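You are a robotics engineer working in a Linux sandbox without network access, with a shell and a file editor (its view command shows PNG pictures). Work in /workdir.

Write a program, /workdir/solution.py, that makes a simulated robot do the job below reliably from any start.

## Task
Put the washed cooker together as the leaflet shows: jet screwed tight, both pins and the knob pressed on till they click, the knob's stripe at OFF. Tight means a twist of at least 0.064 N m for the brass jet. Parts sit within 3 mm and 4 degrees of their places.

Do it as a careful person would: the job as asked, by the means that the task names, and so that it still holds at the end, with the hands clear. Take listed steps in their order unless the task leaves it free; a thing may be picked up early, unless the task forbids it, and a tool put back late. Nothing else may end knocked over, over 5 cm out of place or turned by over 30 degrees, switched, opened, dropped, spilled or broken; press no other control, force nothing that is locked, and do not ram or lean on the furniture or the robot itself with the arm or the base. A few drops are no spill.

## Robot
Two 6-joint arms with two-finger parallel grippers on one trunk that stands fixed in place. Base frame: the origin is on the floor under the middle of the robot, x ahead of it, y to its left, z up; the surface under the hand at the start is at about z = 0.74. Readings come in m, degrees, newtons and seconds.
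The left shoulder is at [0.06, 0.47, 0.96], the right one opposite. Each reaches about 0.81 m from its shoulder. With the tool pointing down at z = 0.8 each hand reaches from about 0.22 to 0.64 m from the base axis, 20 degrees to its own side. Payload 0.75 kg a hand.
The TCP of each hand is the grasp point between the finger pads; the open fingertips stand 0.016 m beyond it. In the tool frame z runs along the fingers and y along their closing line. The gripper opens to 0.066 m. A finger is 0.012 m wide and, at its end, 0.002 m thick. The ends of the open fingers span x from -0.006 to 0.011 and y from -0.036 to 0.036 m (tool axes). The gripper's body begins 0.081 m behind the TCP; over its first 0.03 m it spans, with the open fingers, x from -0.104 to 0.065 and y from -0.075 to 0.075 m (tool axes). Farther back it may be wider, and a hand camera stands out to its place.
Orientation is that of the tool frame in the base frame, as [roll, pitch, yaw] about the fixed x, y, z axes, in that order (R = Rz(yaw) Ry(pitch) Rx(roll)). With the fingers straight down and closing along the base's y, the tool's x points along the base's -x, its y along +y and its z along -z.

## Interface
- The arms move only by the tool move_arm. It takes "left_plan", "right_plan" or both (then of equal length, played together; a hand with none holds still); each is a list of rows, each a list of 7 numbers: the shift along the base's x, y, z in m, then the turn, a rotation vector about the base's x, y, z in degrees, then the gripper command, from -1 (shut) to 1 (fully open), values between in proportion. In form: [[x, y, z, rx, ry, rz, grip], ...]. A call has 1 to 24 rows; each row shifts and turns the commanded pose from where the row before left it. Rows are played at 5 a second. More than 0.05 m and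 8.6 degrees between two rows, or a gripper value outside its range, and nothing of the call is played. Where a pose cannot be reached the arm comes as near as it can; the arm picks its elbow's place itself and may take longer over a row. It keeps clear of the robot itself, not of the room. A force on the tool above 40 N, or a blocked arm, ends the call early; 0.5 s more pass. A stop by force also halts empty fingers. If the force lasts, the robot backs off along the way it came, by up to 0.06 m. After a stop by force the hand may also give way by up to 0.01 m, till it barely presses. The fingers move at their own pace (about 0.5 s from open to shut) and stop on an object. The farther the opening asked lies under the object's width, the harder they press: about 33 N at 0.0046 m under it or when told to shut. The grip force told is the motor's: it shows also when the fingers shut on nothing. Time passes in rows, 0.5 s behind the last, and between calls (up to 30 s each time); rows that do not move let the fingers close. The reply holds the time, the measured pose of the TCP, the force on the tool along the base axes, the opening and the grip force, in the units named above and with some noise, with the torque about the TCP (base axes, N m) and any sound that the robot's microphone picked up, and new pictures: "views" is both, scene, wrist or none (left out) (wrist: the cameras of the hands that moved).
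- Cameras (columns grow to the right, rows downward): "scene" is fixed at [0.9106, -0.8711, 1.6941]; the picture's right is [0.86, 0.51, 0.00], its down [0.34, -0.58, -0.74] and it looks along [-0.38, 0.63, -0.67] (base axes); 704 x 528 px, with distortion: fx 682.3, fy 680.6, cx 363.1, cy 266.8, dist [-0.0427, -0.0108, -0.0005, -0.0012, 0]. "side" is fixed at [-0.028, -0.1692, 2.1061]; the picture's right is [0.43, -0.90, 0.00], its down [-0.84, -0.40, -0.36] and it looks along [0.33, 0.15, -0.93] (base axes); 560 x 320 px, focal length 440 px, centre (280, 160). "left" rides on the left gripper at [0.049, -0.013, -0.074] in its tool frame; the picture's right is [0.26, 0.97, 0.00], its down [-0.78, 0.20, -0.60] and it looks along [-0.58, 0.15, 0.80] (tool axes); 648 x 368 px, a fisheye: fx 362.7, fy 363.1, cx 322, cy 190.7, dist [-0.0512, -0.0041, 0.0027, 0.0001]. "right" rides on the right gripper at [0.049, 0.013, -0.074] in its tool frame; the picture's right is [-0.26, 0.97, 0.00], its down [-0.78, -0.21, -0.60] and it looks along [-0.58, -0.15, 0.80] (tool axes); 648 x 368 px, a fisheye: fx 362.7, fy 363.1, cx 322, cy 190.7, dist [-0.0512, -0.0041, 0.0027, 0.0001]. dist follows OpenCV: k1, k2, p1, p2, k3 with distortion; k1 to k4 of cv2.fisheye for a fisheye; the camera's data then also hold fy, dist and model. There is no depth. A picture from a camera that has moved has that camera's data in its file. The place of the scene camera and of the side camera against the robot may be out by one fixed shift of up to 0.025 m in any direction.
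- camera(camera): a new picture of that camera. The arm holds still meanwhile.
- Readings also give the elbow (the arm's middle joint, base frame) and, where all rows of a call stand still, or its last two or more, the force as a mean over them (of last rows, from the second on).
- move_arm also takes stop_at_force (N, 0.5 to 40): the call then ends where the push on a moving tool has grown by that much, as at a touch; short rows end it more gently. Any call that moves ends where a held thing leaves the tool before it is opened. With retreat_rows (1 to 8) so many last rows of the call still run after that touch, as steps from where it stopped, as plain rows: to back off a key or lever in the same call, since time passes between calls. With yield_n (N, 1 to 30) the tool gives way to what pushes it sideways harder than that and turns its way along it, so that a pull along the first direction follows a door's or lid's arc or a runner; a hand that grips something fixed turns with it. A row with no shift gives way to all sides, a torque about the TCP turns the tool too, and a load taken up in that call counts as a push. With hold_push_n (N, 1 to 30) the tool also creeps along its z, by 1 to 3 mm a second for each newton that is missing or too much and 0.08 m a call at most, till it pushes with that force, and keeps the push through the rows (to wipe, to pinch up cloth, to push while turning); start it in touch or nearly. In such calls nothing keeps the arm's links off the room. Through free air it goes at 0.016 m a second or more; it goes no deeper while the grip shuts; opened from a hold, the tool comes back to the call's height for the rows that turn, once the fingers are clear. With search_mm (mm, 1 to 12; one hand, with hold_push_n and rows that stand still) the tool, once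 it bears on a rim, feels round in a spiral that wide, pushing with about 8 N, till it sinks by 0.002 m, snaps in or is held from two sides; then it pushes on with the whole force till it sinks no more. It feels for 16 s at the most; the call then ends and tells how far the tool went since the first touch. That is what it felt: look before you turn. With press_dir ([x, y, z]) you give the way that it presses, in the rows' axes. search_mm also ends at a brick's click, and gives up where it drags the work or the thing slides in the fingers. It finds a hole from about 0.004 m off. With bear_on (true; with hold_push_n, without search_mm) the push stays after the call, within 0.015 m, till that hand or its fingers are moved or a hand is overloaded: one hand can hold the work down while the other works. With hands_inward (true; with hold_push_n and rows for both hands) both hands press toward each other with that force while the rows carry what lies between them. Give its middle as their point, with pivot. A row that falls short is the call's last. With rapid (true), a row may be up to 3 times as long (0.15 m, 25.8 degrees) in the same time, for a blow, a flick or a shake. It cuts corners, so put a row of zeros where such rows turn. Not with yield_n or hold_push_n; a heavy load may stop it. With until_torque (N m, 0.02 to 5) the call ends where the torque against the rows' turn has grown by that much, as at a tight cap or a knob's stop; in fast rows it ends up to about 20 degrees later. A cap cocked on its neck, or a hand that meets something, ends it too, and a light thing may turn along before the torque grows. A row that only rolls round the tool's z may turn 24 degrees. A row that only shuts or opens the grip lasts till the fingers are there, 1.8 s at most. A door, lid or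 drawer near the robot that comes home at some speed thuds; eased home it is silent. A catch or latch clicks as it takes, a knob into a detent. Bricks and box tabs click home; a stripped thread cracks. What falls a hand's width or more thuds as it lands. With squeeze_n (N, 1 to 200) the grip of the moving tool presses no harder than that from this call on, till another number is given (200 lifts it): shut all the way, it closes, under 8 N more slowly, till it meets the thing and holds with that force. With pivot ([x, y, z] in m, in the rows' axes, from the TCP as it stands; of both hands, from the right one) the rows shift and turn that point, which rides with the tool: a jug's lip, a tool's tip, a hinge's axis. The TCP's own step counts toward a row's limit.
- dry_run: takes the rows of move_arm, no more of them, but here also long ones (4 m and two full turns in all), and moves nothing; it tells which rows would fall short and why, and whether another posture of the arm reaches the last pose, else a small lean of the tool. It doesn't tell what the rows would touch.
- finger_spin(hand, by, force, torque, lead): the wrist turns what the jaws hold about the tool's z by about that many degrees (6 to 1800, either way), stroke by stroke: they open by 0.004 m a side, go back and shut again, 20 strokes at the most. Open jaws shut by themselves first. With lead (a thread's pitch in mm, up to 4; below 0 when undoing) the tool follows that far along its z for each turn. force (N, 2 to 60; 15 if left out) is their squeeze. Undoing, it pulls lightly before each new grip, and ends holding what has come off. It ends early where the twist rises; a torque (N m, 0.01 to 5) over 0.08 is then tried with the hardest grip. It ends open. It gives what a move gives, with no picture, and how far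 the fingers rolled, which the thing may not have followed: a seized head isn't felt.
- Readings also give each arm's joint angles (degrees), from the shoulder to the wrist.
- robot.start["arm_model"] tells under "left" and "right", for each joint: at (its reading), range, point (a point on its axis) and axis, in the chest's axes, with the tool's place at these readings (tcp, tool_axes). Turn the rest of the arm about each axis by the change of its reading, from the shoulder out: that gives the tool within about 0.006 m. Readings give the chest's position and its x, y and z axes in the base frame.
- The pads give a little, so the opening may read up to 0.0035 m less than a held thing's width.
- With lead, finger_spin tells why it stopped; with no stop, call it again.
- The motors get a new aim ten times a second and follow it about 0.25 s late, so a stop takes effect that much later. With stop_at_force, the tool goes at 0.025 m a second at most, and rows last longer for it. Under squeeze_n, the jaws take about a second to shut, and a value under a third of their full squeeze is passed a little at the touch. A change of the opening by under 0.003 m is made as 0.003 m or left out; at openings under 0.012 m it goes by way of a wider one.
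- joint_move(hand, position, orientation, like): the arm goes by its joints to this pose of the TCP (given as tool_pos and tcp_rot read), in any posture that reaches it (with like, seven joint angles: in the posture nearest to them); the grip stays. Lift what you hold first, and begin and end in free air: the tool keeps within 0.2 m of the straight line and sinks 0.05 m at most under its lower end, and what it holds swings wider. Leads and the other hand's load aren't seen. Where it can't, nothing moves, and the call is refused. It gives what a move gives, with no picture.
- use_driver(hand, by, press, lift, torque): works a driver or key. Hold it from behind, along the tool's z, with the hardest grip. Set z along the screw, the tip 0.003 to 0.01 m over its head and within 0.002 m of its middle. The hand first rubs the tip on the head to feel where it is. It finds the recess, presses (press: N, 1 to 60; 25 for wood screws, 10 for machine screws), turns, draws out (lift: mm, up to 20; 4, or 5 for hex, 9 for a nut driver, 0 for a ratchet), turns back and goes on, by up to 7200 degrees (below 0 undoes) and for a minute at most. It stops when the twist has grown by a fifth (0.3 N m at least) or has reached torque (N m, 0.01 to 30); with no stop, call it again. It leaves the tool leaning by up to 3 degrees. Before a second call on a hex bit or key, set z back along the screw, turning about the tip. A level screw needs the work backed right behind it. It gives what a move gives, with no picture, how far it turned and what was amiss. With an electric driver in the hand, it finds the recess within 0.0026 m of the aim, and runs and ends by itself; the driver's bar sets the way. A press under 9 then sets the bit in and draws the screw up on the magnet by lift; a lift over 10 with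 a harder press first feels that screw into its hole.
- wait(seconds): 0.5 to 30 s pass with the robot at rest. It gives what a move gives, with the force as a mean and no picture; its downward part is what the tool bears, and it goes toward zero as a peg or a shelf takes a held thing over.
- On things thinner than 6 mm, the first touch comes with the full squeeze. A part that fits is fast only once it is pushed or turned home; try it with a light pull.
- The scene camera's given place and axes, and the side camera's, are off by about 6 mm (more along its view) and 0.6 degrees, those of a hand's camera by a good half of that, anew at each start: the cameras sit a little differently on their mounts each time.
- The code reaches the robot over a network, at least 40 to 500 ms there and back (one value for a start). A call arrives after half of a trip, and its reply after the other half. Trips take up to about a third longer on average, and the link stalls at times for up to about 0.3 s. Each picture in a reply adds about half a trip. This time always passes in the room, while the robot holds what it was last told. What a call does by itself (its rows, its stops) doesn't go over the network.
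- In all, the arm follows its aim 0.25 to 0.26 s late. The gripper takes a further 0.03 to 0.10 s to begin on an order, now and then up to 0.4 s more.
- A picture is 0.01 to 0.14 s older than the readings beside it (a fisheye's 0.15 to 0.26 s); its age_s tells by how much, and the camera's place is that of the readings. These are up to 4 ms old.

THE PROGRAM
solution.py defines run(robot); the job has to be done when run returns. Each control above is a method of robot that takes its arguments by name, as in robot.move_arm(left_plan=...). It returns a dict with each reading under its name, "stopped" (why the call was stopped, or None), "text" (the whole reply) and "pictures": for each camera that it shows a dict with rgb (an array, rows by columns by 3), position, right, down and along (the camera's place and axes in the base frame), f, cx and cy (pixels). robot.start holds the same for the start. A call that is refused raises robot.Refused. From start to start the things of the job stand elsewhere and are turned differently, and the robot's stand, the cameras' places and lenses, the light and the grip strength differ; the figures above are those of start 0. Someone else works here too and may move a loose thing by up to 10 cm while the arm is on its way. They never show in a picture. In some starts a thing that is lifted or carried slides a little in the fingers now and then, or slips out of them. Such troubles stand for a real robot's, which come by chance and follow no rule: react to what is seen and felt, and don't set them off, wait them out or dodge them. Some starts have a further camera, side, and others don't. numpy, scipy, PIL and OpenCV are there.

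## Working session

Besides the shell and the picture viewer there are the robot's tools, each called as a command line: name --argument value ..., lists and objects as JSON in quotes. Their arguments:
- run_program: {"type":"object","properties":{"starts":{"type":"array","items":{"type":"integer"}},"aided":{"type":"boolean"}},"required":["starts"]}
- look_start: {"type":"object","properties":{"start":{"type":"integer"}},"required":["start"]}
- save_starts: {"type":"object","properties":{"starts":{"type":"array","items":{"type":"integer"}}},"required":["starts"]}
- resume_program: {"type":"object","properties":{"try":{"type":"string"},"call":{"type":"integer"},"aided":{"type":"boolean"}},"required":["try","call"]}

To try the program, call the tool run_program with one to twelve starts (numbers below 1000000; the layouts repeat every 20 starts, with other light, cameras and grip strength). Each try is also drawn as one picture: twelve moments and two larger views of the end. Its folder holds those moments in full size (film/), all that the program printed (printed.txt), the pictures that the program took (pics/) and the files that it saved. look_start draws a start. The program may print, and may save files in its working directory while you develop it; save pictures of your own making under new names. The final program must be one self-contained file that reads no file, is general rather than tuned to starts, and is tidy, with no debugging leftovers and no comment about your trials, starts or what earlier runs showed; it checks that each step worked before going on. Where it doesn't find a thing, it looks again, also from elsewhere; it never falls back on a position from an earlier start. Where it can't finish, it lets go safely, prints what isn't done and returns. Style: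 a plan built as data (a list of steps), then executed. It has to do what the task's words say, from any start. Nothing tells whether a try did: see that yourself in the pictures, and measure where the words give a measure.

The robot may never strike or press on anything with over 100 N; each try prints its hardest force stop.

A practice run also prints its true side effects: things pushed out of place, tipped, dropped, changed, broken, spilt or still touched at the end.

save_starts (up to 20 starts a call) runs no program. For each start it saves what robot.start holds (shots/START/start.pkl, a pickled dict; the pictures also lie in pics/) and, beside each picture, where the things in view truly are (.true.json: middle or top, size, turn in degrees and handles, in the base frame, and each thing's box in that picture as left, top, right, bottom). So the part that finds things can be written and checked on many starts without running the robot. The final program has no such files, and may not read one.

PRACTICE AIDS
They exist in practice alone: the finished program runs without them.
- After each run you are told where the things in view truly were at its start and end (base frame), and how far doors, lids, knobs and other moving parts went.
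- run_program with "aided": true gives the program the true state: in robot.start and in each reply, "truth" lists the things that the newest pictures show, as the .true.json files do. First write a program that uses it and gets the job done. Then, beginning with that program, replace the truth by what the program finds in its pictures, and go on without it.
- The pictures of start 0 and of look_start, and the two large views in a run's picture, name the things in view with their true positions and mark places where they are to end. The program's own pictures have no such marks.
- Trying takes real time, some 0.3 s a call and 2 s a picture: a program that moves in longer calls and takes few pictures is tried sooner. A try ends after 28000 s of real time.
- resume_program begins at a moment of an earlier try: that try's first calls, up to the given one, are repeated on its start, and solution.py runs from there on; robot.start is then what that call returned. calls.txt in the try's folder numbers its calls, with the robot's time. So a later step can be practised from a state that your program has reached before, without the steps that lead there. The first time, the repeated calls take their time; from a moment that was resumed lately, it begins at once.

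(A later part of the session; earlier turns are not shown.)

run_program --starts '[72,53,54,55,56,59,61,62,63]' --aided true

```text
start 72: the program ran to its end; ended at 645 s after 321 calls; force stops 0; side effects: none; picture: runs/044_start72/film.png
truly, at the start (base frame, m): spare cooker body middle [0.465, 0.07, 0.785], turned -89.0 degrees; mixing tube middle [0.558, -0.338, 0.761], turned 4.0 degrees; burner head middle [0.344, -0.16, 0.755], turned -87.0 degrees; brass burner crown middle [0.349, -0.262, 0.754], turned -87.0 degrees; burner cap middle [0.406, -0.344, 0.751], turned -87.0 degrees; drip ring middle [0.516, -0.201, 0.753], turned -87.0 degrees; spare pan support middle [0.512, 0.341, 0.774], turned -170.0 degrees; knob collar middle [0.336, 0.464, 0.748], turned 33.0 degrees; brass jet middle [0.491, -0.342, 0.754], turned 93.0 degrees; spare cooker knob middle [0.345, 0.389, 0.756], turned -93.0 degrees; spark pin middle [0.339, 0.28, 0.765], turned 87.0 degrees; flame sensor middle [0.341, 0.32, 0.765], turned 87.0 degrees; pin block middle [0.34, 0.3, 0.75], turned -93.0 degrees; pan support tray middle [0.462, 0.368, 0.747], turned -93.0 degrees; burner tray middle [0.456, -0.24, 0.747], turned -87.0 degrees
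truly, at the end (base frame, m): spare cooker body middle [0.465, 0.071, 0.785], turned -89.0 degrees; mixing tube middle [0.49, 0.071, 0.809], turned 64.0 degrees; burner head middle [0.344, -0.16, 0.755], turned -87.0 degrees; brass burner crown middle [0.349, -0.262, 0.754], turned -87.0 degrees; burner cap middle [0.406, -0.344, 0.751], turned -87.0 degrees; drip ring middle [0.516, -0.201, 0.753], turned -87.0 degrees; spare pan support middle [0.512, 0.341, 0.774], turned -170.0 degrees; knob collar middle [0.336, 0.464, 0.748], turned 33.0 degrees; brass jet middle [0.49, 0.071, 0.81], turned 107.0 degrees; spare cooker knob middle [0.345, 0.389, 0.756], turned -93.0 degrees; spark pin middle [0.339, 0.28, 0.765], turned 87.0 degrees; flame sensor middle [0.341, 0.32, 0.765], turned 87.0 degrees; pin block middle [0.34, 0.3, 0.75], turned -93.0 degrees; pan support tray middle [0.462, 0.368, 0.747], turned -93.0 degrees; burner tray middle [0.456, -0.24, 0.747], turned -87.0 degrees
The cooker is put together.

start 53: the program ran to its end; ended at 2707 s after 1411 calls; force stops 0; side effects: none; picture: runs/044_start53/film.png
truly, at the start (base frame, m): spare cooker body middle [0.491, -0.07, 0.785], turned -90.0 degrees; mixing tube middle [0.617, -0.486, 0.761], turned -88.0 degrees; burner head middle [0.392, -0.306, 0.755], turned -88.0 degrees; brass burner crown middle [0.396, -0.408, 0.754], turned -88.0 degrees; burner cap middle [0.452, -0.491, 0.751], turned -88.0 degrees; drip ring middle [0.564, -0.349, 0.753], turned -88.0 degrees; spare pan support middle [0.537, 0.25, 0.774], turned 86.0 degrees; knob collar middle [0.385, 0.322, 0.748], turned -94.0 degrees; brass jet middle [0.537, -0.489, 0.754], turned 92.0 degrees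; spare cooker knob middle [0.38, 0.248, 0.756], turned -94.0 degrees; spark pin middle [0.372, 0.139, 0.765], turned 86.0 degrees; flame sensor middle [0.375, 0.179, 0.765], turned 86.0 degrees; pin block middle [0.374, 0.159, 0.75], turned -94.0 degrees; burner tray middle [0.503, -0.388, 0.747], turned -88.0 degrees; pan support tray middle [0.497, 0.226, 0.747], turned -94.0 degrees
truly, at the end (base frame, m): spare cooker body middle [0.492, -0.07, 0.785], turned -90.0 degrees; mixing tube middle [0.517, -0.07, 0.809], turned -51.0 degrees; burner head middle [0.517, -0.07, 0.818], turned -63.0 degrees; brass burner crown middle [0.517, -0.07, 0.828], turned -2.0 degrees; burner cap middle [0.518, -0.07, 0.84], turned 11.0 degrees; drip ring middle [0.516, -0.069, 0.819], turned -84.0 degrees; spare pan support middle [0.517, -0.068, 0.84], turned -5.0 degrees; knob collar middle [0.387, -0.159, 0.815], turned 160.0 degrees; spare cooker knob middle [0.387, -0.158, 0.832], turned -90.0 degrees; spark pin middle [0.48, -0.033, 0.831], turned 61.0 degrees; flame sensor middle [0.48, -0.107, 0.832], turned 56.0 degrees; burner tray middle [0.503, -0.388, 0.747], turned -88.0 degrees; pin block middle [0.376, 0.155, 0.75], turned -96.0 degrees; pan support tray middle [0.498, 0.224, 0.747], turned -94.0 degrees; blue t-shirt middle [0.563, 0.699, 0.772], its own corners (two of the hem, then the upper outer ends) [[0.484, 0.695, 0.741], [0.556, 0.703, 0.741], [0.612, 0.601, 0.741], [0.508, 0.776, 0.741]], the middle of its top edge [0.647, 0.677, 0.745], 20% lying open
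flame sensor: the flame sensor does not find its seat
flame sensor: the flame sensor does not find its seat
drip ring: the drip ring does not go down
drip ring: stopped in row 6 (right hand): the held thing left the tool; the commanded pose is now the measured one
The cooker is put together.

start 54: the program ran to its end; ended at 406 s after 209 calls; force stops 0; side effects: none; picture: runs/044_start54/film.png
truly, at the start (base frame, m): spare cooker body middle [0.472, -0.022, 0.785], turned -89.0 degrees; mixing tube middle [0.55, -0.439, 0.761], turned -89.0 degrees; burner head middle [0.329, -0.254, 0.755], turned -89.0 degrees; brass burner crown middle [0.331, -0.356, 0.754], turned -89.0 degrees; burner cap middle [0.385, -0.44, 0.751], turned -89.0 degrees; drip ring middle [0.5, -0.301, 0.753], turned -89.0 degrees; spare pan support middle [0.503, 0.286, 0.774], turned -91.0 degrees; knob collar middle [0.332, 0.378, 0.748], turned -91.0 degrees; brass jet middle [0.47, -0.441, 0.754], turned 91.0 degrees; spare cooker knob middle [0.331, 0.304, 0.756], turned -91.0 degrees; spark pin middle [0.329, 0.195, 0.765], turned 89.0 degrees; flame sensor middle [0.33, 0.235, 0.765], turned 89.0 degrees; pin block middle [0.329, 0.215, 0.75], turned -91.0 degrees; pan support tray middle [0.449, 0.287, 0.747], turned -91.0 degrees; burner tray middle [0.439, -0.338, 0.747], turned -89.0 degrees; cooker leaflet middle [0.756, 0.044, 0.873], turned -94.0 degrees
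truly, at the end (base frame, m): spare cooker body middle [0.472, -0.022, 0.785], turned -89.0 degrees; mixing tube middle [0.55, -0.439, 0.761], turned -89.0 degrees; burner head middle [0.329, -0.254, 0.755], turned -89.0 degrees; brass burner crown middle [0.331, -0.356, 0.754], turned -89.0 degrees; burner cap middle [0.385, -0.44, 0.751], turned -89.0 degrees; drip ring middle [0.5, -0.301, 0.753], turned -89.0 degrees; spare pan support middle [0.503, 0.286, 0.774], turned -91.0 degrees; knob collar middle [0.332, 0.378, 0.748], turned -91.0 degrees; brass jet middle [0.47, -0.441, 0.754], turned 91.0 degrees; spare cooker knob middle [0.331, 0.304, 0.756], turned -91.0 degrees; spark pin middle [0.329, 0.196, 0.765], turned 88.0 degrees; flame sensor middle [0.485, -0.069, 0.818], turned 74.0 degrees; burner tray middle [0.439, -0.338, 0.747], turned -89.0 degrees; pan support tray middle [0.449, 0.287, 0.747], turned -91.0 degrees; pin block middle [0.33, 0.215, 0.75], turned -92.0 degrees; blue t-shirt middle [0.513, 0.75, 0.772], its own corners (two of the hem, then the upper outer ends) [[0.434, 0.745, 0.741], [0.506, 0.754, 0.741], [0.562, 0.651, 0.741], [0.458, 0.826, 0.741]], the middle of its top edge [0.597, 0.727, 0.745], 20% lying open
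flame sensor: dropped
flame sensor: the fingers met something beside the flame sensor
flame sensor: the left arm cannot reach [ 0.4 -0.1  0.9]
flame sensor: the left arm cannot reach [ 0.4 -0.1  0.9]
flame sensor: the flame sensor is out of reach
flame sensor: the flame sensor is out of reach
Not done: flame sensor (press on), spark pin (press on), flame sensor (straighten), spark pin (straighten).

start 55: the program ran to its end; ended at 774 s after 418 calls; force stops 1, the hardest at 40 N; side effects: none; picture: runs/044_start55/film.png
truly, at the start (base frame, m): spare cooker body middle [0.442, 0.035, 0.785], turned -88.0 degrees; mixing tube middle [0.568, -0.379, 0.761], turned -85.0 degrees; burner head middle [0.336, -0.208, 0.755], turned -85.0 degrees; brass burner crown middle [0.344, -0.31, 0.754], turned -85.0 degrees; burner cap middle [0.404, -0.39, 0.751], turned -85.0 degrees; drip ring middle [0.509, -0.244, 0.753], turned -85.0 degrees; spare pan support middle [0.503, 0.334, 0.774], turned -88.0 degrees; knob collar middle [0.358, 0.429, 0.748], turned -76.0 degrees; brass jet middle [0.489, -0.385, 0.754], turned 95.0 degrees; spare cooker knob middle [0.331, 0.343, 0.756], turned -88.0 degrees; spark pin middle [0.334, 0.234, 0.765], turned 92.0 degrees; flame sensor middle [0.333, 0.274, 0.765], turned 92.0 degrees; pin block middle [0.334, 0.254, 0.75], turned -88.0 degrees; burner tray middle [0.451, -0.285, 0.747], turned -85.0 degrees; pan support tray middle [0.449, 0.333, 0.747], turned -88.0 degrees
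truly, at the end (base frame, m): spare cooker body middle [0.442, 0.035, 0.785], turned -88.0 degrees; mixing tube middle [0.568, -0.379, 0.761], turned -85.0 degrees; burner head middle [0.336, -0.208, 0.755], turned -85.0 degrees; brass burner crown middle [0.344, -0.31, 0.754], turned -85.0 degrees; burner cap middle [0.404, -0.39, 0.751], turned -85.0 degrees; drip ring middle [0.509, -0.244, 0.753], turned -85.0 degrees; spare pan support middle [0.506, 0.333, 0.774], turned -88.0 degrees; knob collar middle [0.36, 0.427, 0.748], turned -76.0 degrees; brass jet middle [0.489, -0.385, 0.754], turned 95.0 degrees; spare cooker knob middle [0.333, 0.342, 0.756], turned -88.0 degrees; spark pin middle [0.408, 0.087, 0.815], turned -17.0 degrees; flame sensor middle [0.431, -0.003, 0.831], turned 76.0 degrees; pin block middle [0.331, 0.254, 0.75], turned -88.0 degrees; pan support tray middle [0.452, 0.331, 0.747], turned -88.0 degrees; burner tray middle [0.451, -0.285, 0.747], turned -85.0 degrees
flame sensor: dropped
flame sensor: the fingers met something beside the flame sensor
flame sensor: something is in the way of the left hand
flame sensor: stopped in row 8 (left hand): the force on the tool passed its limit at 40 N (the readings are from after the stop); the commanded pose is now the measured one
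spark pin: dropped
spark pin: the fingers met something beside the spark pin
spark pin: the fingers met something beside the spark pin
spark pin: the fingers missed the spark pin
spark pin: the fingers missed the spark pin
spark pin: the spark pin has been moved
Not done: spark pin (press on), flame sensor (straighten), spark pin (straighten).

start 56: the program ran to its end; ended at 890 s after 454 calls; force stops 0; side effects: none; picture: runs/044_start56/film.png
truly, at the start (base frame, m): spare cooker body middle [0.442, 0.025, 0.785], turned -91.0 degrees; mixing tube middle [0.577, -0.388, 0.761], turned -90.0 degrees; burner head middle [0.359, -0.199, 0.755], turned -90.0 degrees; brass burner crown middle [0.359, -0.301, 0.754], turned -90.0 degrees; burner cap middle [0.412, -0.386, 0.751], turned -90.0 degrees; drip ring middle [0.529, -0.249, 0.753], turned -90.0 degrees; spare pan support middle [0.492, 0.337, 0.774], turned -90.0 degrees; knob collar middle [0.32, 0.424, 0.748], turned -90.0 degrees; brass jet middle [0.497, -0.388, 0.754], turned 90.0 degrees; spare cooker knob middle [0.299, 0.345, 0.756], turned 87.0 degrees; spark pin middle [0.321, 0.241, 0.765], turned 90.0 degrees; flame sensor middle [0.321, 0.281, 0.765], turned 90.0 degrees; pin block middle [0.321, 0.261, 0.75], turned -90.0 degrees; pan support tray middle [0.438, 0.337, 0.747], turned -90.0 degrees; burner tray middle [0.467, -0.285, 0.747], turned -90.0 degrees
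truly, at the end (base frame, m): spare cooker body middle [0.442, 0.025, 0.785], turned -91.0 degrees; mixing tube middle [0.577, -0.388, 0.761], turned -90.0 degrees; burner head middle [0.467, 0.025, 0.818], turned -71.0 degrees; brass burner crown middle [0.468, 0.024, 0.828], turned -166.0 degrees; burner cap middle [0.469, 0.024, 0.846], turned 80.0 degrees; drip ring middle [0.467, 0.025, 0.819], turned -62.0 degrees; spare pan support middle [0.492, 0.337, 0.774], turned -90.0 degrees; knob collar middle [0.32, 0.424, 0.748], turned -90.0 degrees; brass jet middle [0.497, -0.388, 0.754], turned 90.0 degrees; spare cooker knob middle [0.299, 0.345, 0.756], turned 87.0 degrees; spark pin middle [0.321, 0.241, 0.765], turned 90.0 degrees; flame sensor middle [0.321, 0.281, 0.765], turned 90.0 degrees; pin block middle [0.321, 0.261, 0.75], turned -90.0 degrees; pan support tray middle [0.438, 0.337, 0.747], turned -90.0 degrees; burner tray middle [0.467, -0.285, 0.747], turned -90.0 degrees
burner head: dropped
burner crown: dropped
burner cap: dropped
drip ring: stopped in row 11 (right hand): the held thing left the tool; the commanded pose is now the measured one
drip ring: dropped
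The cooker is put together.

start 59: the program ran to its end; ended at 2735 s after 849 calls; force stops 0; side effects: hob knob on the floor; picture: runs/044_start59/film.png
truly, at the start (base frame, m): spare cooker body middle [0.477, 0.038, 0.785], turned -92.0 degrees; mixing tube middle [0.62, -0.383, 0.761], turned -90.0 degrees; burner head middle [0.402, -0.194, 0.755], turned -90.0 degrees; brass burner crown middle [0.402, -0.296, 0.754], turned -90.0 degrees; burner cap middle [0.455, -0.381, 0.751], turned -90.0 degrees; drip ring middle [0.572, -0.244, 0.753], turned -90.0 degrees; spare pan support middle [0.57, 0.338, 0.774], turned -91.0 degrees; knob collar middle [0.4, 0.43, 0.748], turned -91.0 degrees; brass jet middle [0.54, -0.383, 0.754], turned 90.0 degrees; spare cooker knob middle [0.398, 0.356, 0.756], turned -91.0 degrees; spark pin middle [0.396, 0.247, 0.765], turned 89.0 degrees; flame sensor middle [0.397, 0.287, 0.765], turned 89.0 degrees; burner tray middle [0.51, -0.28, 0.747], turned -90.0 degrees; pin block middle [0.396, 0.267, 0.75], turned -91.0 degrees
truly, at the end (base frame, m): 
drip ring: the drip ring has been moved
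knob collar: dropped
knob: dropped
knob: the knob is not to be seen
knob: the knob is not to be seen
knob: the knob is not to be seen
knob: the knob is not to be seen
knob: the knob is not to be seen
Not done: knob (press on), knob (straighten), pan support (hinge on).

start 61: the program ran to its end; ended at 1395 s after 649 calls; force stops 0; side effects: none; picture: runs/044_start61/film.png
truly, at the start (base frame, m): spare cooker body middle [0.49, 0.025, 0.785], turned -90.0 degrees; mixing tube middle [0.657, -0.379, 0.761], turned 32.0 degrees; burner head middle [0.409, -0.191, 0.755], turned -91.0 degrees; brass burner crown middle [0.408, -0.293, 0.754], turned -91.0 degrees; burner cap middle [0.46, -0.379, 0.751], turned -91.0 degrees; drip ring middle [0.578, -0.243, 0.753], turned -91.0 degrees; spare pan support middle [0.531, 0.356, 0.774], turned 14.0 degrees; knob collar middle [0.373, 0.41, 0.748], turned -88.0 degrees; brass jet middle [0.545, -0.382, 0.754], turned 89.0 degrees; spare cooker knob middle [0.376, 0.336, 0.756], turned -88.0 degrees; spark pin middle [0.38, 0.227, 0.765], turned 92.0 degrees; flame sensor middle [0.379, 0.267, 0.765], turned 92.0 degrees; pin block middle [0.379, 0.247, 0.75], turned -88.0 degrees; pan support tray middle [0.494, 0.327, 0.747], turned -88.0 degrees; burner tray middle [0.516, -0.278, 0.747], turned -91.0 degrees
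truly, at the end (base frame, m): spare cooker body middle [0.49, 0.025, 0.785], turned -90.0 degrees; mixing tube middle [0.657, -0.379, 0.761], turned 32.0 degrees; burner head middle [0.409, -0.191, 0.755], turned -91.0 degrees; brass burner crown middle [0.408, -0.293, 0.754], turned -91.0 degrees; burner cap middle [0.46, -0.379, 0.751], turned -91.0 degrees; drip ring middle [0.578, -0.243, 0.753], turned -91.0 degrees; spare pan support middle [0.531, 0.356, 0.774], turned 14.0 degrees; knob collar middle [0.373, 0.41, 0.748], turned -88.0 degrees; brass jet middle [0.492, 0.029, 0.799], turned 14.0 degrees; spare cooker knob middle [0.376, 0.336, 0.756], turned -88.0 degrees; spark pin middle [0.38, 0.227, 0.765], turned 92.0 degrees; flame sensor middle [0.379, 0.267, 0.765], turned 92.0 degrees; pin block middle [0.379, 0.247, 0.75], turned -88.0 degrees; pan support tray middle [0.494, 0.327, 0.747], turned -88.0 degrees; burner tray middle [0.516, -0.278, 0.747], turned -91.0 degrees
brass jet: dropped
brass jet: the brass jet has been moved
brass jet: the brass jet has been moved
brass jet: the brass jet has been moved
brass jet: the brass jet is not to be seen
brass jet: the brass jet has been moved
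Not done: brass jet (thread on), brass jet (tighten), mixing tube (set down).

start 62: the program ran to its end; ended at 856 s after 558 calls; force stops 0; side effects: none; picture: runs/044_start62/film.png
truly, at the start (base frame, m): spare cooker body middle [0.41, -0.058, 0.785], turned -90.0 degrees; mixing tube middle [0.52, -0.479, 0.761], turned -89.0 degrees; burner head middle [0.299, -0.293, 0.755], turned -89.0 degrees; brass burner crown middle [0.3, -0.395, 0.754], turned -89.0 degrees; burner cap middle [0.355, -0.48, 0.751], turned -89.0 degrees; drip ring middle [0.47, -0.341, 0.753], turned -89.0 degrees; spare pan support middle [0.446, 0.259, 0.774], turned 165.0 degrees; knob collar middle [0.283, 0.327, 0.748], turned -89.0 degrees; brass jet middle [0.44, -0.48, 0.754], turned 91.0 degrees; spare cooker knob middle [0.284, 0.253, 0.756], turned -89.0 degrees; spark pin middle [0.286, 0.144, 0.765], turned 91.0 degrees; flame sensor middle [0.285, 0.184, 0.765], turned 91.0 degrees; pin block middle [0.285, 0.164, 0.75], turned -89.0 degrees; pan support tray middle [0.402, 0.24, 0.747], turned -89.0 degrees; burner tray middle [0.408, -0.378, 0.747], turned -89.0 degrees; cooker leaflet middle [0.704, -0.139, 0.873], turned -85.0 degrees
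truly, at the end (base frame, m): spare cooker body middle [0.41, -0.058, 0.785], turned -90.0 degrees; mixing tube middle [0.52, -0.479, 0.761], turned -89.0 degrees; burner head middle [0.434, -0.059, 0.818], turned -74.0 degrees; brass burner crown middle [0.434, -0.059, 0.828], turned -37.0 degrees; burner cap middle [0.434, -0.059, 0.84], turned 140.0 degrees; drip ring middle [0.47, -0.341, 0.753], turned -89.0 degrees; spare pan support middle [0.446, 0.259, 0.774], turned 165.0 degrees; knob collar middle [0.283, 0.327, 0.748], turned -89.0 degrees; brass jet middle [0.44, -0.48, 0.754], turned 91.0 degrees; spare cooker knob middle [0.284, 0.253, 0.756], turned -89.0 degrees; spark pin middle [0.286, 0.144, 0.765], turned 91.0 degrees; flame sensor middle [0.285, 0.184, 0.765], turned 91.0 degrees; burner tray middle [0.408, -0.378, 0.747], turned -89.0 degrees; pan support tray middle [0.402, 0.24, 0.747], turned -89.0 degrees; pin block middle [0.285, 0.164, 0.75], turned -89.0 degrees; blue t-shirt middle [0.463, 0.699, 0.772], its own corners (two of the hem, then the upper outer ends) [[0.384, 0.695, 0.741], [0.456, 0.703, 0.741], [0.512, 0.601, 0.741], [0.408, 0.776, 0.741]], the middle of its top edge [0.547, 0.677, 0.745], 20% lying open
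burner crown: stopped in row 6 (right hand): the held thing left the tool; the commanded pose is now the measured one
burner cap: the burner cap sits askew
burner cap: the burner cap sits askew
burner cap: the burner cap sits askew
burner cap: the burner cap sits askew
burner cap: the burner cap sits askew
burner cap: the burner cap sits askew
Not done: burner cap (set down), drip ring (set down), pan support (hinge on).

start 63: the program ran to its end; ended at 586 s after 333 calls; force stops 0; side effects: none; picture: runs/044_start63/film.png
truly, at the start (base frame, m): spare cooker body middle [0.45, -0.029, 0.785], turned -88.0 degrees; mixing tube middle [0.574, -0.439, 0.761], turned -129.0 degrees; burner head middle [0.337, -0.257, 0.755], turned -88.0 degrees; brass burner crown middle [0.34, -0.359, 0.754], turned -88.0 degrees; burner cap middle [0.396, -0.442, 0.751], turned -88.0 degrees; drip ring middle [0.508, -0.301, 0.753], turned -88.0 degrees; spare pan support middle [0.498, 0.29, 0.774], turned 12.0 degrees; knob collar middle [0.325, 0.351, 0.748], turned -20.0 degrees; brass jet middle [0.481, -0.441, 0.754], turned 92.0 degrees; spare cooker knob middle [0.337, 0.287, 0.756], turned -88.0 degrees; spark pin middle [0.341, 0.178, 0.765], turned 92.0 degrees; flame sensor middle [0.339, 0.218, 0.765], turned 92.0 degrees; pin block middle [0.34, 0.198, 0.75], turned -88.0 degrees; pan support tray middle [0.456, 0.277, 0.747], turned -88.0 degrees; burner tray middle [0.448, -0.339, 0.747], turned -88.0 degrees
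truly, at the end (base frame, m): spare cooker body middle [0.45, -0.029, 0.785], turned -88.0 degrees; mixing tube middle [0.574, -0.439, 0.761], turned -129.0 degrees; burner head middle [0.475, -0.029, 0.818], turned -74.0 degrees; brass burner crown middle [0.475, -0.029, 0.828], turned -6.0 degrees; burner cap middle [0.476, -0.028, 0.84], turned 20.0 degrees; drip ring middle [0.508, -0.301, 0.753], turned -88.0 degrees; spare pan support middle [0.498, 0.29, 0.774], turned 12.0 degrees; knob collar middle [0.325, 0.351, 0.748], turned -20.0 degrees; brass jet middle [0.481, -0.441, 0.754], turned 92.0 degrees; spare cooker knob middle [0.337, 0.287, 0.756], turned -88.0 degrees; flame sensor middle [0.44, -0.066, 0.831], turned 107.0 degrees; burner tray middle [0.448, -0.339, 0.747], turned -88.0 degrees; pan support tray middle [0.456, 0.277, 0.747], turned -88.0 degrees; pin block middle [0.34, 0.197, 0.75], turned -88.0 degrees; blue t-shirt middle [0.513, 0.749, 0.772], its own corners (two of the hem, then the upper outer ends) [[0.434, 0.745, 0.741], [0.506, 0.753, 0.741], [0.562, 0.651, 0.741], [0.458, 0.826, 0.741]], the middle of its top edge [0.597, 0.727, 0.745], 20% lying open
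flame sensor: dropped
burner head: dropped
burner crown: the burner crown has been moved
burner crown: dropped
burner cap: dropped
The cooker is put together.
```

```bash
cd /workdir; ls runs/044_start62; cat src/h_scout.py
```

```text
calls.txt
cp_cap.pkl
cp_crown.pkl
cp_head.pkl
film
film.png
log.pkl
log.txt
pics
printed.txt
solution.py


# ---------------------------------------------------------------- a hand that looks

# Two rounds of pictures of one side of the table: the points looked at, and the hand's lean.
SURVEYS = [([(0.30, 0.24), (0.30, 0.44), (0.54, 0.44), (0.54, 0.24)], -9),
           ([(0.25, 0.12), (0.25, 0.35), (0.42, 0.53), (0.44, 0.33), (0.64, 0.40), (0.62, 0.20)], 6)]
CLOSE_SEARCH = (8, 6, 4, 3, 2, 2)
CONVINCING = 0.46       # the merit from which a fit in a close picture is believed


class Scout(Arm):
    """An arm with its own measure of where things stand. fitted gives the parts on the cooker, in its frame."""

    def __init__(self, robot, side, fitted):
        super().__init__(robot, side)
        self.sign = 1 if side == "left" else -1
        self.fitted, self.places, self.strays, self.cooker = fitted, {}, set(), None
        self.part, self.held, self.bumped, self.misses = None, None, False, []

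    def model(self, without=None):
        """The cooker as it is built so far."""
        return COOKER + [solid.moved(at) for part, at in self.fitted.items() if part is not without
                         for solid in part.solids]

    def things(self, without=None):
        return [(BODY + self.model(without), self.cooker)] + [
            (part.solids, pose) for part, pose in self.places.items() if part is not without]

    def raised(self, pose):
        """The pose at a height where the hand and its load pass over everything, drawn in if the arm needs it."""
        safe = COOKER_TOP + max(solid.high for solid in self.model()) + 22 * MM
        lowest = carry(pose, hand_points(self.grip))[:, 2].min()
        if self.part:
            lowest = min(lowest, self.part.bottom(pose @ self.held))
        inward = unit((self.chain.shoulder - pose[:3, 3]) * [1, 1, 0])
        options = (shifted(pose, max(0, safe - lowest) * UP + back * MM * inward) for back in range(0, 80, 4))
        return next((option for option in options if self.solve(option) is not None), pose)

    def travel(self, pose):
        """Goes up, across and down to a pose, halting at the corners so as not to cut them."""
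        def aloft(joints):      # the hand and its load may tip on the way across
            higher = self.solve(self.raised(self.chain.pose(joints, self.errors)))
            return joints if higher is None else higher

        route = [self.goal]
        for corner, across in ((self.raised(self.aim), False), (self.raised(pose), True), (pose, False)):
            if np.linalg.norm(gap(self.chain.pose(route[-1], self.errors), corner)) > 0.1 * MM:
                stretch = self.route([corner], 25 * MM, route[-1])
                route += [aloft(joints) for joints in stretch] if across else stretch
                route += route[-1:] * 2
        self.play(route)

    def park(self):
        self.travel(frame([0.33, 0.4 * self.sign, 0.97], hand_axes(-15 * self.sign)))

    def look_at(self, point, distance, lean=0, aside=0, roll=0):
        """A picture of the point, in a list that is empty if the arm cannot get there."""
        things = [] if self.cooker is None else self.things()
        for farther in range(0, 100, 15):
            pose = self.viewpoint(np.array(point), (distance + farther) * MM, lean, aside, roll)
            if pose is None:
                break
            if clearance(pose, hand_points(self.grip), things) > 9 * MM:
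                self.travel(pose)
                self.rest()
                return [self.look()]
        return []

    def calibrate(self):
        """Finds the camera's place on the hand, then the cooker and the arm's errors."""
        self.travel(self.viewpoint(WORK_PLACE, 0.3))
        views = []
        for opening in (20 * MM, FULL_OPENING):
            self.set_grip(opening)
            views.append(self.look())
        self.mount = fit_mount(views, self.mount)
        for _ in range(3):
            survey = Survey(self)
            for stand in CALIBRATION_VIEWS:
                for view in self.look_at(WORK_PLACE if survey.cooker is None else survey.cooker[:3, 3], *stand):
                    survey.sight(view)
            if survey.sound:
                self.cooker = survey.cooker
                return
        raise Setback("the cooker is not to be seen")

    def see_cooker(self, view, without=None):
        """Corrects the cooker's place by a picture; tells whether that shows it near where it was."""
        fit = fit_shape([view], self.model(without), self.cooker, spread(4, 4, 0.7, 0.2, 0.2, 0.4), CLOSE_SEARCH)
        seen = fit.share > 0.4 and fit.matched > 60
        if seen:
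            self.cooker = upright([*fit.pose[:2, 3], COOKER_TOP], yaw_of(fit.pose))
        return seen

    def find_cooker(self):
        """Looks for the cooker after it may have been pushed."""
        model, shifts = self.model(), lattice(3 * MM, 110 * MM, 110 * MM, 0)
        for distance, aside in ((240, 0), (300, 25), (300, -25)):
            for view in self.look_at(self.cooker[:3, 3], distance, aside=aside):
                view.blockers = [(self.part.solids, view.tool @ self.held)] if self.part else []
                points, ways = outline(model, self.cooker, view.eye, 8 * MM)
                scores = view.scan(carry(self.cooker, points), ways @ self.cooker[:3, :3].T, shifts, 2.5)
                starts = [self.cooker] + [shifted(self.cooker, shifts[k]) for k in peaks(shifts, scores, 10 * MM, 3)]
                fit = max((fit_shape([view], model, start, spread(8, 8, 0.7, 0.2, 0.2, 5), (14, 12, 10) + CLOSE_SEARCH)
                           for start in starts), key=lambda fit: fit.matched)
                if fit.share > 0.4 and fit.matched > 100:
                    self.cooker = upright([*fit.pose[:2, 3], COOKER_TOP], yaw_of(fit.pose))
                    return
        raise Setback("the cooker is not to be seen")

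    def vacant(self, part, points):
        """At which of these points a loose part could rest: on the cooker or beside it, and, unless it has strayed,
        clear of the other parts."""
        local, burner = carry(inverse(self.cooker), points), self.cooker[:3, 3]
        vacant = (TOP.distance(local * [1, 1, 0]) < MM) == (local[:, 2] > -30 * MM)
        vacant &= (points[:, 0] > PLATFORM) & (points[:, 0] < 0.8) & (abs(points[:, 1]) < 0.62)
        vacant &= (points[:, 0] < burner[0] + 0.17) | (abs(points[:, 1] - burner[1]) > 0.33)    # the leaflet
        for other, pose in self.places.items():
            if other is not part and part not in self.strays:
                apart = np.linalg.norm((points - pose[:3, 3])[:, :2], axis=1)
                vacant &= (apart > other.radius + part.radius - 6 * MM) | (apart < other.radius - part.radius - 30 * MM)
        return vacant

    def guesses(self, views, part, near, within, attitudes=STANDING):
        """Where these pictures may show a part, on the table or on the cooker, the likeliest pose first."""
        for view in views:
            view.blockers = [(BODY, self.cooker)]
        fits = [spot(view, part, np.r_[near[:2], level], within, self.vacant, attitudes)
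                for view in views for level in ([part.stands, COOKER_TOP] if part in self.strays else [part.stands])]
        fits = [fit for fit in fits if fit.merit > 0.35]
        places = np.array([part.middle(fit.pose) for fit in fits])
        votes = [fit.merit / 10 + sum(other.merit for other, at in zip(fits, places) if flat(at - place) < 15 * MM)
                 for fit, place in zip(fits, places)]
        return [fits[k].pose for k in peaks(places, votes, 15 * MM, 3)]

    def overlook(self, aims, lean):
        self.grip = FULL_OPENING
        return [view for x, y in aims for view in self.look_at([x, self.sign * y, TABLE], 360, lean)]

    def survey(self, parts):
        """Looks over this hand's side of the table and notes where the parts seem to be."""
        views = self.overlook(*SURVEYS[0])
        for part in parts:
            for pose in self.guesses(views, part, [0.5, 0.3 * self.sign], 0.35)[:1]:
                self.places[part] = pose

    def outlooks(self, part, last):
        """Pictures to search for a part, with the area for each set: round its last place, then everywhere."""
        if last is not None:
            near = ground(part, last)
            yield [view for aside in (-25, 25) for view in self.look_at(near, 280, aside=aside)], near, 0.13
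        for survey in SURVEYS:
            yield self.overlook(*survey), [0.5, 0.3 * self.sign], 0.35
            if part in self.strays:
                middle = carry(self.cooker, [-70 * MM, 0, 0])
                yield self.look_at(middle, 330, survey[1], 2 * survey[1]), middle, 0.22

    def haunts(self, part):
        """Poses in which to look for a part, the likeliest first."""
        last = self.places.pop(part, None)
        if last is not None:
            yield last
        for views, near, within in self.outlooks(part, last):
            yield from self.guesses(views, part, near, within)
            if part.slender or part in self.strays:
                yield from self.guesses(views, part, near, within, fallen(part, 30))

    def examine(self, part, guess):
        """Looks closely at a guessed pose, and at a stray part from two sides. Gives the pictures and the best fit."""
        near, stray = ground(part, guess), part in self.strays
        stand = part.middle(guess), 260 if part.radius > 50 * MM else 170
        aside = wrap(heading(guess[:3, 2]) - self.azimuth(near), 180) * lies(guess)
        views = self.look_at(*stand, aside=aside) or self.look_at(*stand)
        if views and stray:
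            views += self.look_at(*stand, aside=aside - np.copysign(45, aside)) or self.look_at(*stand, aside=25)
        for view in views:
            view.blockers = [(BODY + self.model(part), self.cooker)]
        floor = COOKER_TOP if near[2] > COOKER_TOP - 25 * MM else TABLE + 2 * MM
        levels = floor + np.array([0, 12, 24]) * MM if stray else near[2:]
        best = Fit(guess)
        for attitudes, lead in ((STANDING, 1), (fallen(part, 30), 1.12))[:1 + (stray or part.slender)]:
            for level, view in product(levels, views):
                if best.merit < 0.6 or stray and best.merit < 0.7:
                    fit = spot(view, part, np.r_[near[:2], level], 30 * MM, self.vacant, attitudes)
                    fit = judge(views, part, fit.pose, CLOSE_SEARCH) if stray and fit.merit > 0.25 else fit
                    best = fit if fit.merit > best.merit * (lead if stands(best.pose) else 1) else best
        return views, best

    def find(self, part):
        """Finds a loose part and measures its pose from close by; gives those pictures."""
        self.grip = FULL_OPENING
        for guess in self.haunts(part):
            for _ in range(3):
                views, fit = self.examine(part, guess)
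                if fit.merit < CONVINCING - 0.05 * (len(views) > 1):
                    break
                if flat(ground(part, fit.pose) - ground(part, guess)) < 20 * MM and lies(fit.pose) == lies(guess):
                    self.places[part] = footed(views[0], fit.pose) if part is TUBE and lies(guess) else fit.pose
                    return views
                guess = fit.pose
        self.strays.add(part)
        raise Setback(f"the {part.name} is not to be seen")
```

```bash
cd /workdir; cat src/i_hand.py src/j_fit.py
```

```text
# ---------------------------------------------------------------- a hand that carries

class Hand(Scout):
    """Picks parts up and carries them.

    held is the part's pose in the tool frame. bearing is its attitude at its goal, in the cooker's frame, turned
    about its axis till x is the way that the hand faces.
    """

    def seat(self, part):
        """A part's pose on the finished cooker."""
        pose = self.cooker @ frame(part.seat)
        return upright(pose[:3, 3], self.azimuth(pose[:3, 3])) if part.swing else pose

    def ways(self, part, pose, leans, seated=False):
        """For each lean, the turns at which the hand can hold a part in this pose, with their costs."""
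        things, points, found = self.things(part), hand_points(part.opening), {}
        entry, swing, dip = (part.entry, part.swing, part.dip) if seated else (10 * MM, 0, 0)
        for lean, turn in product(leans, turns_at(part, pose)):
            grasps = [grasp_pose(part, pose, turn, lean)]
            slant, off = 180 - tilt_of(grasps[0]), abs(wrap(facing(grasps[0]) - self.azimuth(pose[:3, 3])))
            if slant > 66 or off > 145:
                continue
            grasps += [grasp_pose(part, pose, turn + more, lean) for more in (-swing, swing) if swing]
            grasps += [grasp_pose(part, shifted(pose, entry * UP), turn, lean - dip)] if dip else []
            if all(map(self.reaches, grasps)) and self.reaches(shifted(grasps[0], (entry + 15 * MM) * UP)):
                room = min(clearance(grasp, points, things) for grasp in grasps)
                if room > MM:
                    found.setdefault(lean, {})[turn] = slant / 2 + 0.15 * off + 3 * max(0, 8 - room / MM)
        return found

    def grips(self, part):
        """The leans and turns at which the hand can take hold of a part in its seat, the easiest first."""
        seat = self.seat(part)
        options = sorted((cost, lean, turn) for lean, turns in self.ways(part, seat, LEANS, seated=True).items()
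                         for turn, cost in turns.items())
        return [(lean, turn) for _, lean, turn in options
                if part is KNOB or abs(wrap(yaw_of(seat) + turn - self.azimuth(seat[:3, 3]))) < 25]

    def doubt(self, view, part, turn, skew):
        """What speaks against a grasp: edges (a tray's rim) under low fingertips, and like grasps that have failed."""
        pose = self.places[part]
        azimuth = facing(grasp_pose(part, pose, turn, 0)) + skew
        doubt = 30 * sum(abs(wrap(azimuth - old, 180)) < 25 for other, old in self.misses if other is part)
        if part.tip < 10 * MM and stands(pose):
            zone = lattice(2 * MM, 9 * MM, 8 * MM, 0) + [0, part.opening / 2 + 8 * MM, 8 * MM]
            between = upright(pose[:3, 3], azimuth) @ frame([part.ahead, part.aside, 0])
            view = copy.copy(view)
            view.blockers = [(part.solids, pose)]
            doubt += 60 * max(view.clutter(carry(between, zone * [1, side, 1])) for side in (1, -1))
        return doubt

    def pick(self, views, part, lean, turn, skew):
        """Takes a part that the views have just shown, and lifts it."""
        def grasp():
            return grasp_pose(part, slewed(part, self.places[part], skew), turn, lean)

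        self.grip, above = part.opening, (headroom(part, self.places[part]) + 6 * MM) * UP
        self.travel(shifted(grasp(), above + 20 * MM * UP))
        self.settle(shifted(grasp(), above), 1 * MM)
        close, sigma = self.look(), leeway(part, self.places[part])
        if fit_shape([close], part.solids, self.places[part], sigma).share < 0.4:
            raise Setback(f"the {part.name} has been moved")
        self.places[part] = fit_shape(views + [close], part.solids, self.places[part], sigma).pose
        self.misses.append((part, facing(grasp())))
        if self.sink(grasp()) > 3 * MM:
            raise Setback(f"the fingers met something beside the {part.name}")
        self.set_grip(0, squeeze_n=200)
        self.rest(3)
        if not part.fills(self.opening):
            raise Setback(f"the fingers missed the {part.name}")
        self.misses.pop()
        # The pads centre the part and turn it square to themselves.
        pose = slewed(part, self.places[part], skew)
        meant, shown = inverse(grasp()) @ pose, inverse(self.tool) @ pose
        self.part, self.held = part, nudged(meant, gap(meant, shown) * [1, 0, 1, 0, 1, 0])
        self.origin = pose @ upright((0, 0, 0), turn)
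        del self.places[part]
        self.lift()
        self.move(self.raised(self.aim), step=12 * MM, linger=1)
        self.rest()
        self.see_held(self.look())

    def lift(self):
        """Takes the held part straight up, with a growing pull if it sits fast."""
        self.relax()
        height = self.tool[2, 3]
        self.rise(12 * MM)
        for force in range(2, 7 if self.part is JET else 26, 3):
            if self.tool[2, 3] > height + 6 * MM:
                return
            self.rest(2, push=np.r_[force * UP, 0, 0, 0])
        self.let_go()
        raise Setback("the part does not come off")

    def see_held(self, view):
        """Corrects the held part's pose by a picture, as it may have slid or swung between the pads."""
        part, tool, pose = self.part, view.tool, view.tool @ self.held
        if not part.fills(self.opening):
            raise Setback(f"the {part.name} has slipped out")
        if part.radius < part.width / 2 + 2 * MM:     # the fingers hide none of it
            view = View(view.picture, view.pose)
        swing = 4 if self.bumped else 1 if part.radius > 22 * MM else 0.2
        snug = hinged(pose, carry(tool, PAD), view.pose[:3, :3], tool[:3, :3]) * spread(0.7, 0.7, 0.3, 0.3, swing, 0.3)
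        fit = fit_shape([view], part.solids, pose, snug)
        if fit.share < 0.65:
            loose = hinged(pose, carry(tool, PAD), np.eye(3), tool[:3, :3]) * spread(0.7, 0.7, 4, 0.5, 8, 1)
            starts = [nudged(pose, loose @ [0, 0, slid, 0, swung, 0]) for slid in range(-2, 2) for swung in range(-2, 3)]
            other = max((fit_shape([view], part.solids, pose, loose, start=start) for start in starts),
                        key=lambda fit: fit.share)
            fit = other if other.share > 1.25 * fit.share else fit
        if fit.share < 0.25:
            raise Setback(f"the {part.name} is not to be seen in the hand")
        self.held, self.bumped = inverse(tool) @ fit.pose, False

    def over(self, foot, turned=0.0, dip=0.0):
        """The tool's pose that holds the part with its foot at this point, as upright as the arm's reach allows."""
        grasp = inverse(self.held)
        axes = self.cooker[:3, :3] @ self.bearing @ about("z", turned)
        poses = [frame(foot, axes @ about("y", dip - tilt) @ about("z", -facing(grasp))) @ grasp
                 for tilt in range(0, 15, 2)]
        return next((pose for pose in poses if self.stretch(pose) < REACH + 6 * MM), poses[0])

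    @property
    def foot(self):
        return (self.tool @ self.held)[:3, 3]

    def bring(self, at, height):
        """Carries the part to a height over a point of the cooker, and measures both anew; gives that point."""
        for _ in range(2):
            self.travel(self.over(carry(self.cooker, at) + height * UP))
            self.rest()
            view = self.look()
            self.see_held(view)
            view.blockers = [(self.part.solids, view.tool @ self.held)]
            if self.see_cooker(view):
                return carry(self.cooker, at)
            self.find_cooker()
        return carry(self.cooker, at)

    def back_off(self, height):
        self.bumped = True
        self.relax()
        self.rise(height)

    def leave(self, part):
        """Opens the fingers and takes them straight up."""
        self.relax()
        self.set_grip(part.opening)
        self.rise(max(part.height - part.tip, 10 * MM) + 8 * MM)

    def let_go(self):
        part, pose, self.part = self.part, self.tool @ self.held, None
        self.places[part] = pose if lies(pose) else upright(pose[:3, 3], yaw_of(pose))
        self.leave(part)

    def put_back(self):
        """Sets the part down where it was taken from."""
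        foot, self.bearing = self.origin[:3, 3], self.cooker[:3, :3].T @ self.origin[:3, :3]
        self.travel(self.over(foot + 25 * MM * UP))
        self.sink(self.over(foot), 3 * MM)
        self.let_go()

    def recover(self, keep):
        """Gets clear after a setback. A part that is still in the hand is kept there or put back."""
        part, lost = self.part, "left the tool" in self.reply["text"]
        self.relax()
        if part and (lost or not part.fills(self.opening)):
            over_cooker = TOP.distance(carry(inverse(self.cooker), [self.foot]) * [1, 1, 0])[0] < 0
            level = COOKER_TOP if over_cooker else part.stands
            seat = self.seat(part)
            self.places[part] = seat if flat(self.foot - seat[:3, 3]) < 15 * MM else upright([*self.foot[:2], level])
            self.part = None
            self.strays.add(part)
        if not self.part:
            self.set_grip(min(max(self.grip, self.opening + 12 * MM), FULL_OPENING))
        self.move(self.raised(self.aim), step=8 * MM, linger=2)
        if self.adrift:
            self.take_command()
        if self.part and not keep:
            self.put_back()

    def inspect(self, part, asides):
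        """Looks at a part in its seat from some of these sides, and gives its pose on the cooker."""
        seat, views, pinned = self.seat(part), [], part.play < 1
        self.grip = FULL_OPENING
        for aside in asides:
            if len(views) < (3 if pinned else 2):
                views += self.look_at(part.middle(seat), 240 if part.radius > 50 * MM else 150, aside=aside)
        model = self.model(part)
        for view in views:
            view.blockers = [(part.solids, seat)]
            fit = fit_shape([view], model, self.cooker, spread(3, 3, 0.7, 0.2, 0.2, 0.7), CLOSE_SEARCH)
            view.pose, view.blockers = self.cooker @ inverse(fit.pose) @ view.pose, [(model, self.cooker)]
        sigma = hinged(seat, carry(seat, part.entry * pinned * UP), np.eye(3), np.eye(3))
        sigma *= spread(part.play, part.play, part.play, 5, 5, 5 if part.period else 0)
        poses = [seat @ upright((0, 0, 0), yaw) for yaw in range(0, part.period if part.swing else 1, 12)]
        return max((fit_shape(views, part.solids, pose, sigma, CLOSE_SEARCH, shifted(pose, high * UP))
                    for pose in poses for high in np.linspace(0, min(part.entry, 20 * MM), 4)),
                   key=lambda fit: fit.matched)


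# ---------------------------------------------------------------- ways of fitting a part

# Where to aim a part in turn (mm outward and to the left). A leaning hand slides outward on what it meets.
NUDGES = np.array([(-0.4, 0, 0), (-1.4, 0, 0), (0.8, 0, 0), (-0.4, 1.2, 0), (-0.4, -1.2, 0)]) * MM
DAB = 4.5 * MM            # how far below its first touch a part is aimed
TIGHT = 0.08              # N m


def lower(hand, at, entry):
    """Sets the held part down on a point of the cooker. If it stays high, jiggles it, then tries beside the point."""
    for nudge in NUDGES:
        foot = hand.bring(at, entry + 12 * MM)
        aim = foot + about("z", hand.azimuth(foot)) @ nudge
        hand.settle(hand.over(aim + (entry + 3 * MM) * UP), 0.8 * MM)
        height, seated = hand.sink(hand.over(aim), beyond=1.5 * MM), (4 if hand.part is CAP else 3) * MM
        if seated < height < 12 * MM:
            pressed = hand.aim
            hand.move(*[shifted(pressed, about("z", turn)[0] * 2.5 * MM) for turn in range(0, 720, 45)], pressed, linger=1)
            height = hand.foot[2] - aim[2]
        if height < seated:
            hand.let_go()
            return
        hand.back_off(entry + 8 * MM - height)
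    raise Setback(f"the {hand.part.name} does not go down")


def dab(hand, point):
    """Swoops the held part's foot onto a point and bears on it. Gives where the foot ends: out, left, up."""
    axes = about("z", hand.azimuth(point))
    hand.swoop(hand.over(point + 0.3 * MM * UP), hand.over(point - DAB * UP))
    if flat(hand.foot - point) < 2.2 * MM:
        hand.rest(3, push=np.r_[-4 * UP, 0, 0, 0])
    return axes.T @ (hand.foot - point)


def clicked(hand):
    return "snap" in hand.sounds or "click" in hand.sounds


def land(hand, part):
    """Gets the held part to sink into its narrow mate, searching round the spot while it stays on the rim."""
    grid = lattice(0.25, 3, 3, 0)
    belief = np.exp(-(((grid + [0.25, 0, 0]) / [1, 0.7, 1]) ** 2).sum(1) / 2)
    catches = np.exp(-((grid[:, None] - grid) ** 2).sum(2) / 0.9 ** 2)
    for attempt in range(12):
        mouth = hand.bring(part.seat, part.entry + 15 * MM) + part.entry * UP
        hand.settle(hand.over(mouth + 3 * MM * UP), 0.9 * MM, 1 if attempt else 3)
        axes, aim = about("z", hand.azimuth(mouth)), grid[(catches @ belief).argmax()] * MM
        hand.sounds = [sound for sound in hand.sounds if sound == "pop"]
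        miss = dab(hand, mouth + axes @ aim) + aim
        if miss[2] < -2.2 * MM or clicked(hand):
            return
        for slid in (0, 1):
            belief *= 1 - 0.7 * np.exp(-(np.linalg.norm((grid - miss / MM + [slid, 0, 0])[:, :2], axis=1) / 0.9) ** 4)
        hand.back_off(8 * MM)
    raise Setback(f"the {part.name} does not find its seat")


def set_down(hand, part):
    lower(hand, part.seat, part.entry)


def hinge_on(hand, part):
    """Sets a wide ring over its snug mate like a lid: the far edge first, then drawn back against it and levelled."""
    for aside in (0, 1.5, -1.5, 3, -3):
        foot = hand.bring(part.seat, part.entry + 22 * MM)
        axes = hand.cooker[:3, :3] @ hand.bearing

        def pose(ahead, over, dip):
            return hand.over(foot + axes @ [ahead, aside, over] * MM + part.entry * UP, dip=dip)

        hand.settle(pose(3, 15, part.dip), 1 * MM)
        hand.move(pose(3, 3, part.dip), pose(-2.5, 3, part.dip), pose(-2.5, -7, 0), step=1.5 * MM)
        height = hand.foot[2] - foot[2]
        if height < part.entry - 3 * MM:
            height = hand.sink(hand.over(foot - 1.5 * MM * axes[:, 0]), beyond=1 * MM)
        if height < 4 * MM:
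            hand.let_go()
            return
        hand.back_off(part.entry + 12 * MM - height)
    raise Setback(f"the {part.name} does not go down")


def press_on(hand, part):
    """Sets the part into its mate and pushes, harder and harder, till it clicks."""
    land(hand, part)
    hand.play(hand.route([shifted(hand.aim, (DAB - part.entry) * UP)], 2 * MM), hand.push)
    height = hand.foot[2]
    for force in range(6, 34, 3):
        if clicked(hand):
            hand.let_go()
            return
        if hand.foot[2] < height - part.entry - 2 * MM:
            break
        hand.rest(2, push=np.r_[-force * UP, 0, 0, 0])
    hand.back_off(part.entry + 5 * MM)
    raise Setback(f"the {part.name} does not click")


def easiest_grip(hand, part):
    for grip in hand.grips(part):
        return grip
    raise Setback(f"the {part.name} is out of reach")


def reach_for(hand, part, lean, turn):
    """Brings the open fingers round a part on the cooker. Gives the tool's pose for each turn from there."""
    def grasp(more):
        return grasp_pose(part, hand.seat(part), turn + more, lean)

    hand.grip, above = part.opening, (headroom(part, hand.seat(part)) + 6 * MM) * UP
    hand.travel(shifted(grasp(0), above + 15 * MM * UP))
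    hand.see_cooker(hand.look())
    hand.settle(shifted(grasp(0), above), 0.8 * MM)
    if hand.sink(grasp(0)) > 3 * MM:
        raise Setback(f"the fingers met something beside the {part.name}")
    return grasp


def straighten(hand, part):
    """A pin or the knob has play and stays as it is left. A pinch sets it square to the fingers."""
    reach_for(hand, part, *easiest_grip(hand, part))
    hand.relax()
    hand.set_grip(0, squeeze_n=200)
    hand.rest(2)
    hand.leave(part)


def thread_on(hand, part):
    """Sets the jet on its stud and turns it into the thread."""
    land(hand, part)
    foot = hand.foot
    hand.move(*[hand.over(foot - 1.5 * MM * UP, turn) for turn in np.linspace(0, -part.swing, 6)[1:]])
    hand.let_go()


def stroke(hand, grasp, first):
    """Grips the jet anew at this turn of the hand and screws it on; tells whether the twist grew to TIGHT."""
    def arc(start, end):
        return hand.route([grasp(turn) for turn in np.linspace(start, end, 2 + int(abs(end - start) / 7))[1:]], 25 * MM)

    hand.grip = 24 * MM
    hand.play([hand.goal] * 2 + arc(wrap(facing(hand.aim) - facing(grasp(0))), first))
    hand.set_grip(0, squeeze_n=200)
    if not JET.fills(hand.opening):
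        raise Setback(f"the fingers missed the {JET.name}")
    try:
        hand.play(arc(first, -JET.swing), until_torque=TIGHT)
    except Setback as stop:
        if "torque" in str(stop):
            return True
        raise
    return False


def tighten(hand, part):
    """Screws the jet down till it has stood fast against three strokes.

    The fingers take it by its round foot, which spares the cooker; if they only slip there, they go up to its flats.
    """
    grip, strokes = easiest_grip(hand, part), 0
    for _ in range(3):
        grasp = reach_for(hand, part, *grip)
        while not stroke(hand, lambda turn: shifted(grasp(turn), 3 * MM * (strokes > 22) * UP), part.swing):
            strokes += 1
            if strokes > 34:
                raise Setback(f"the {part.name} does not get tight")
        hand.leave(part)
        hand.take_command()
```

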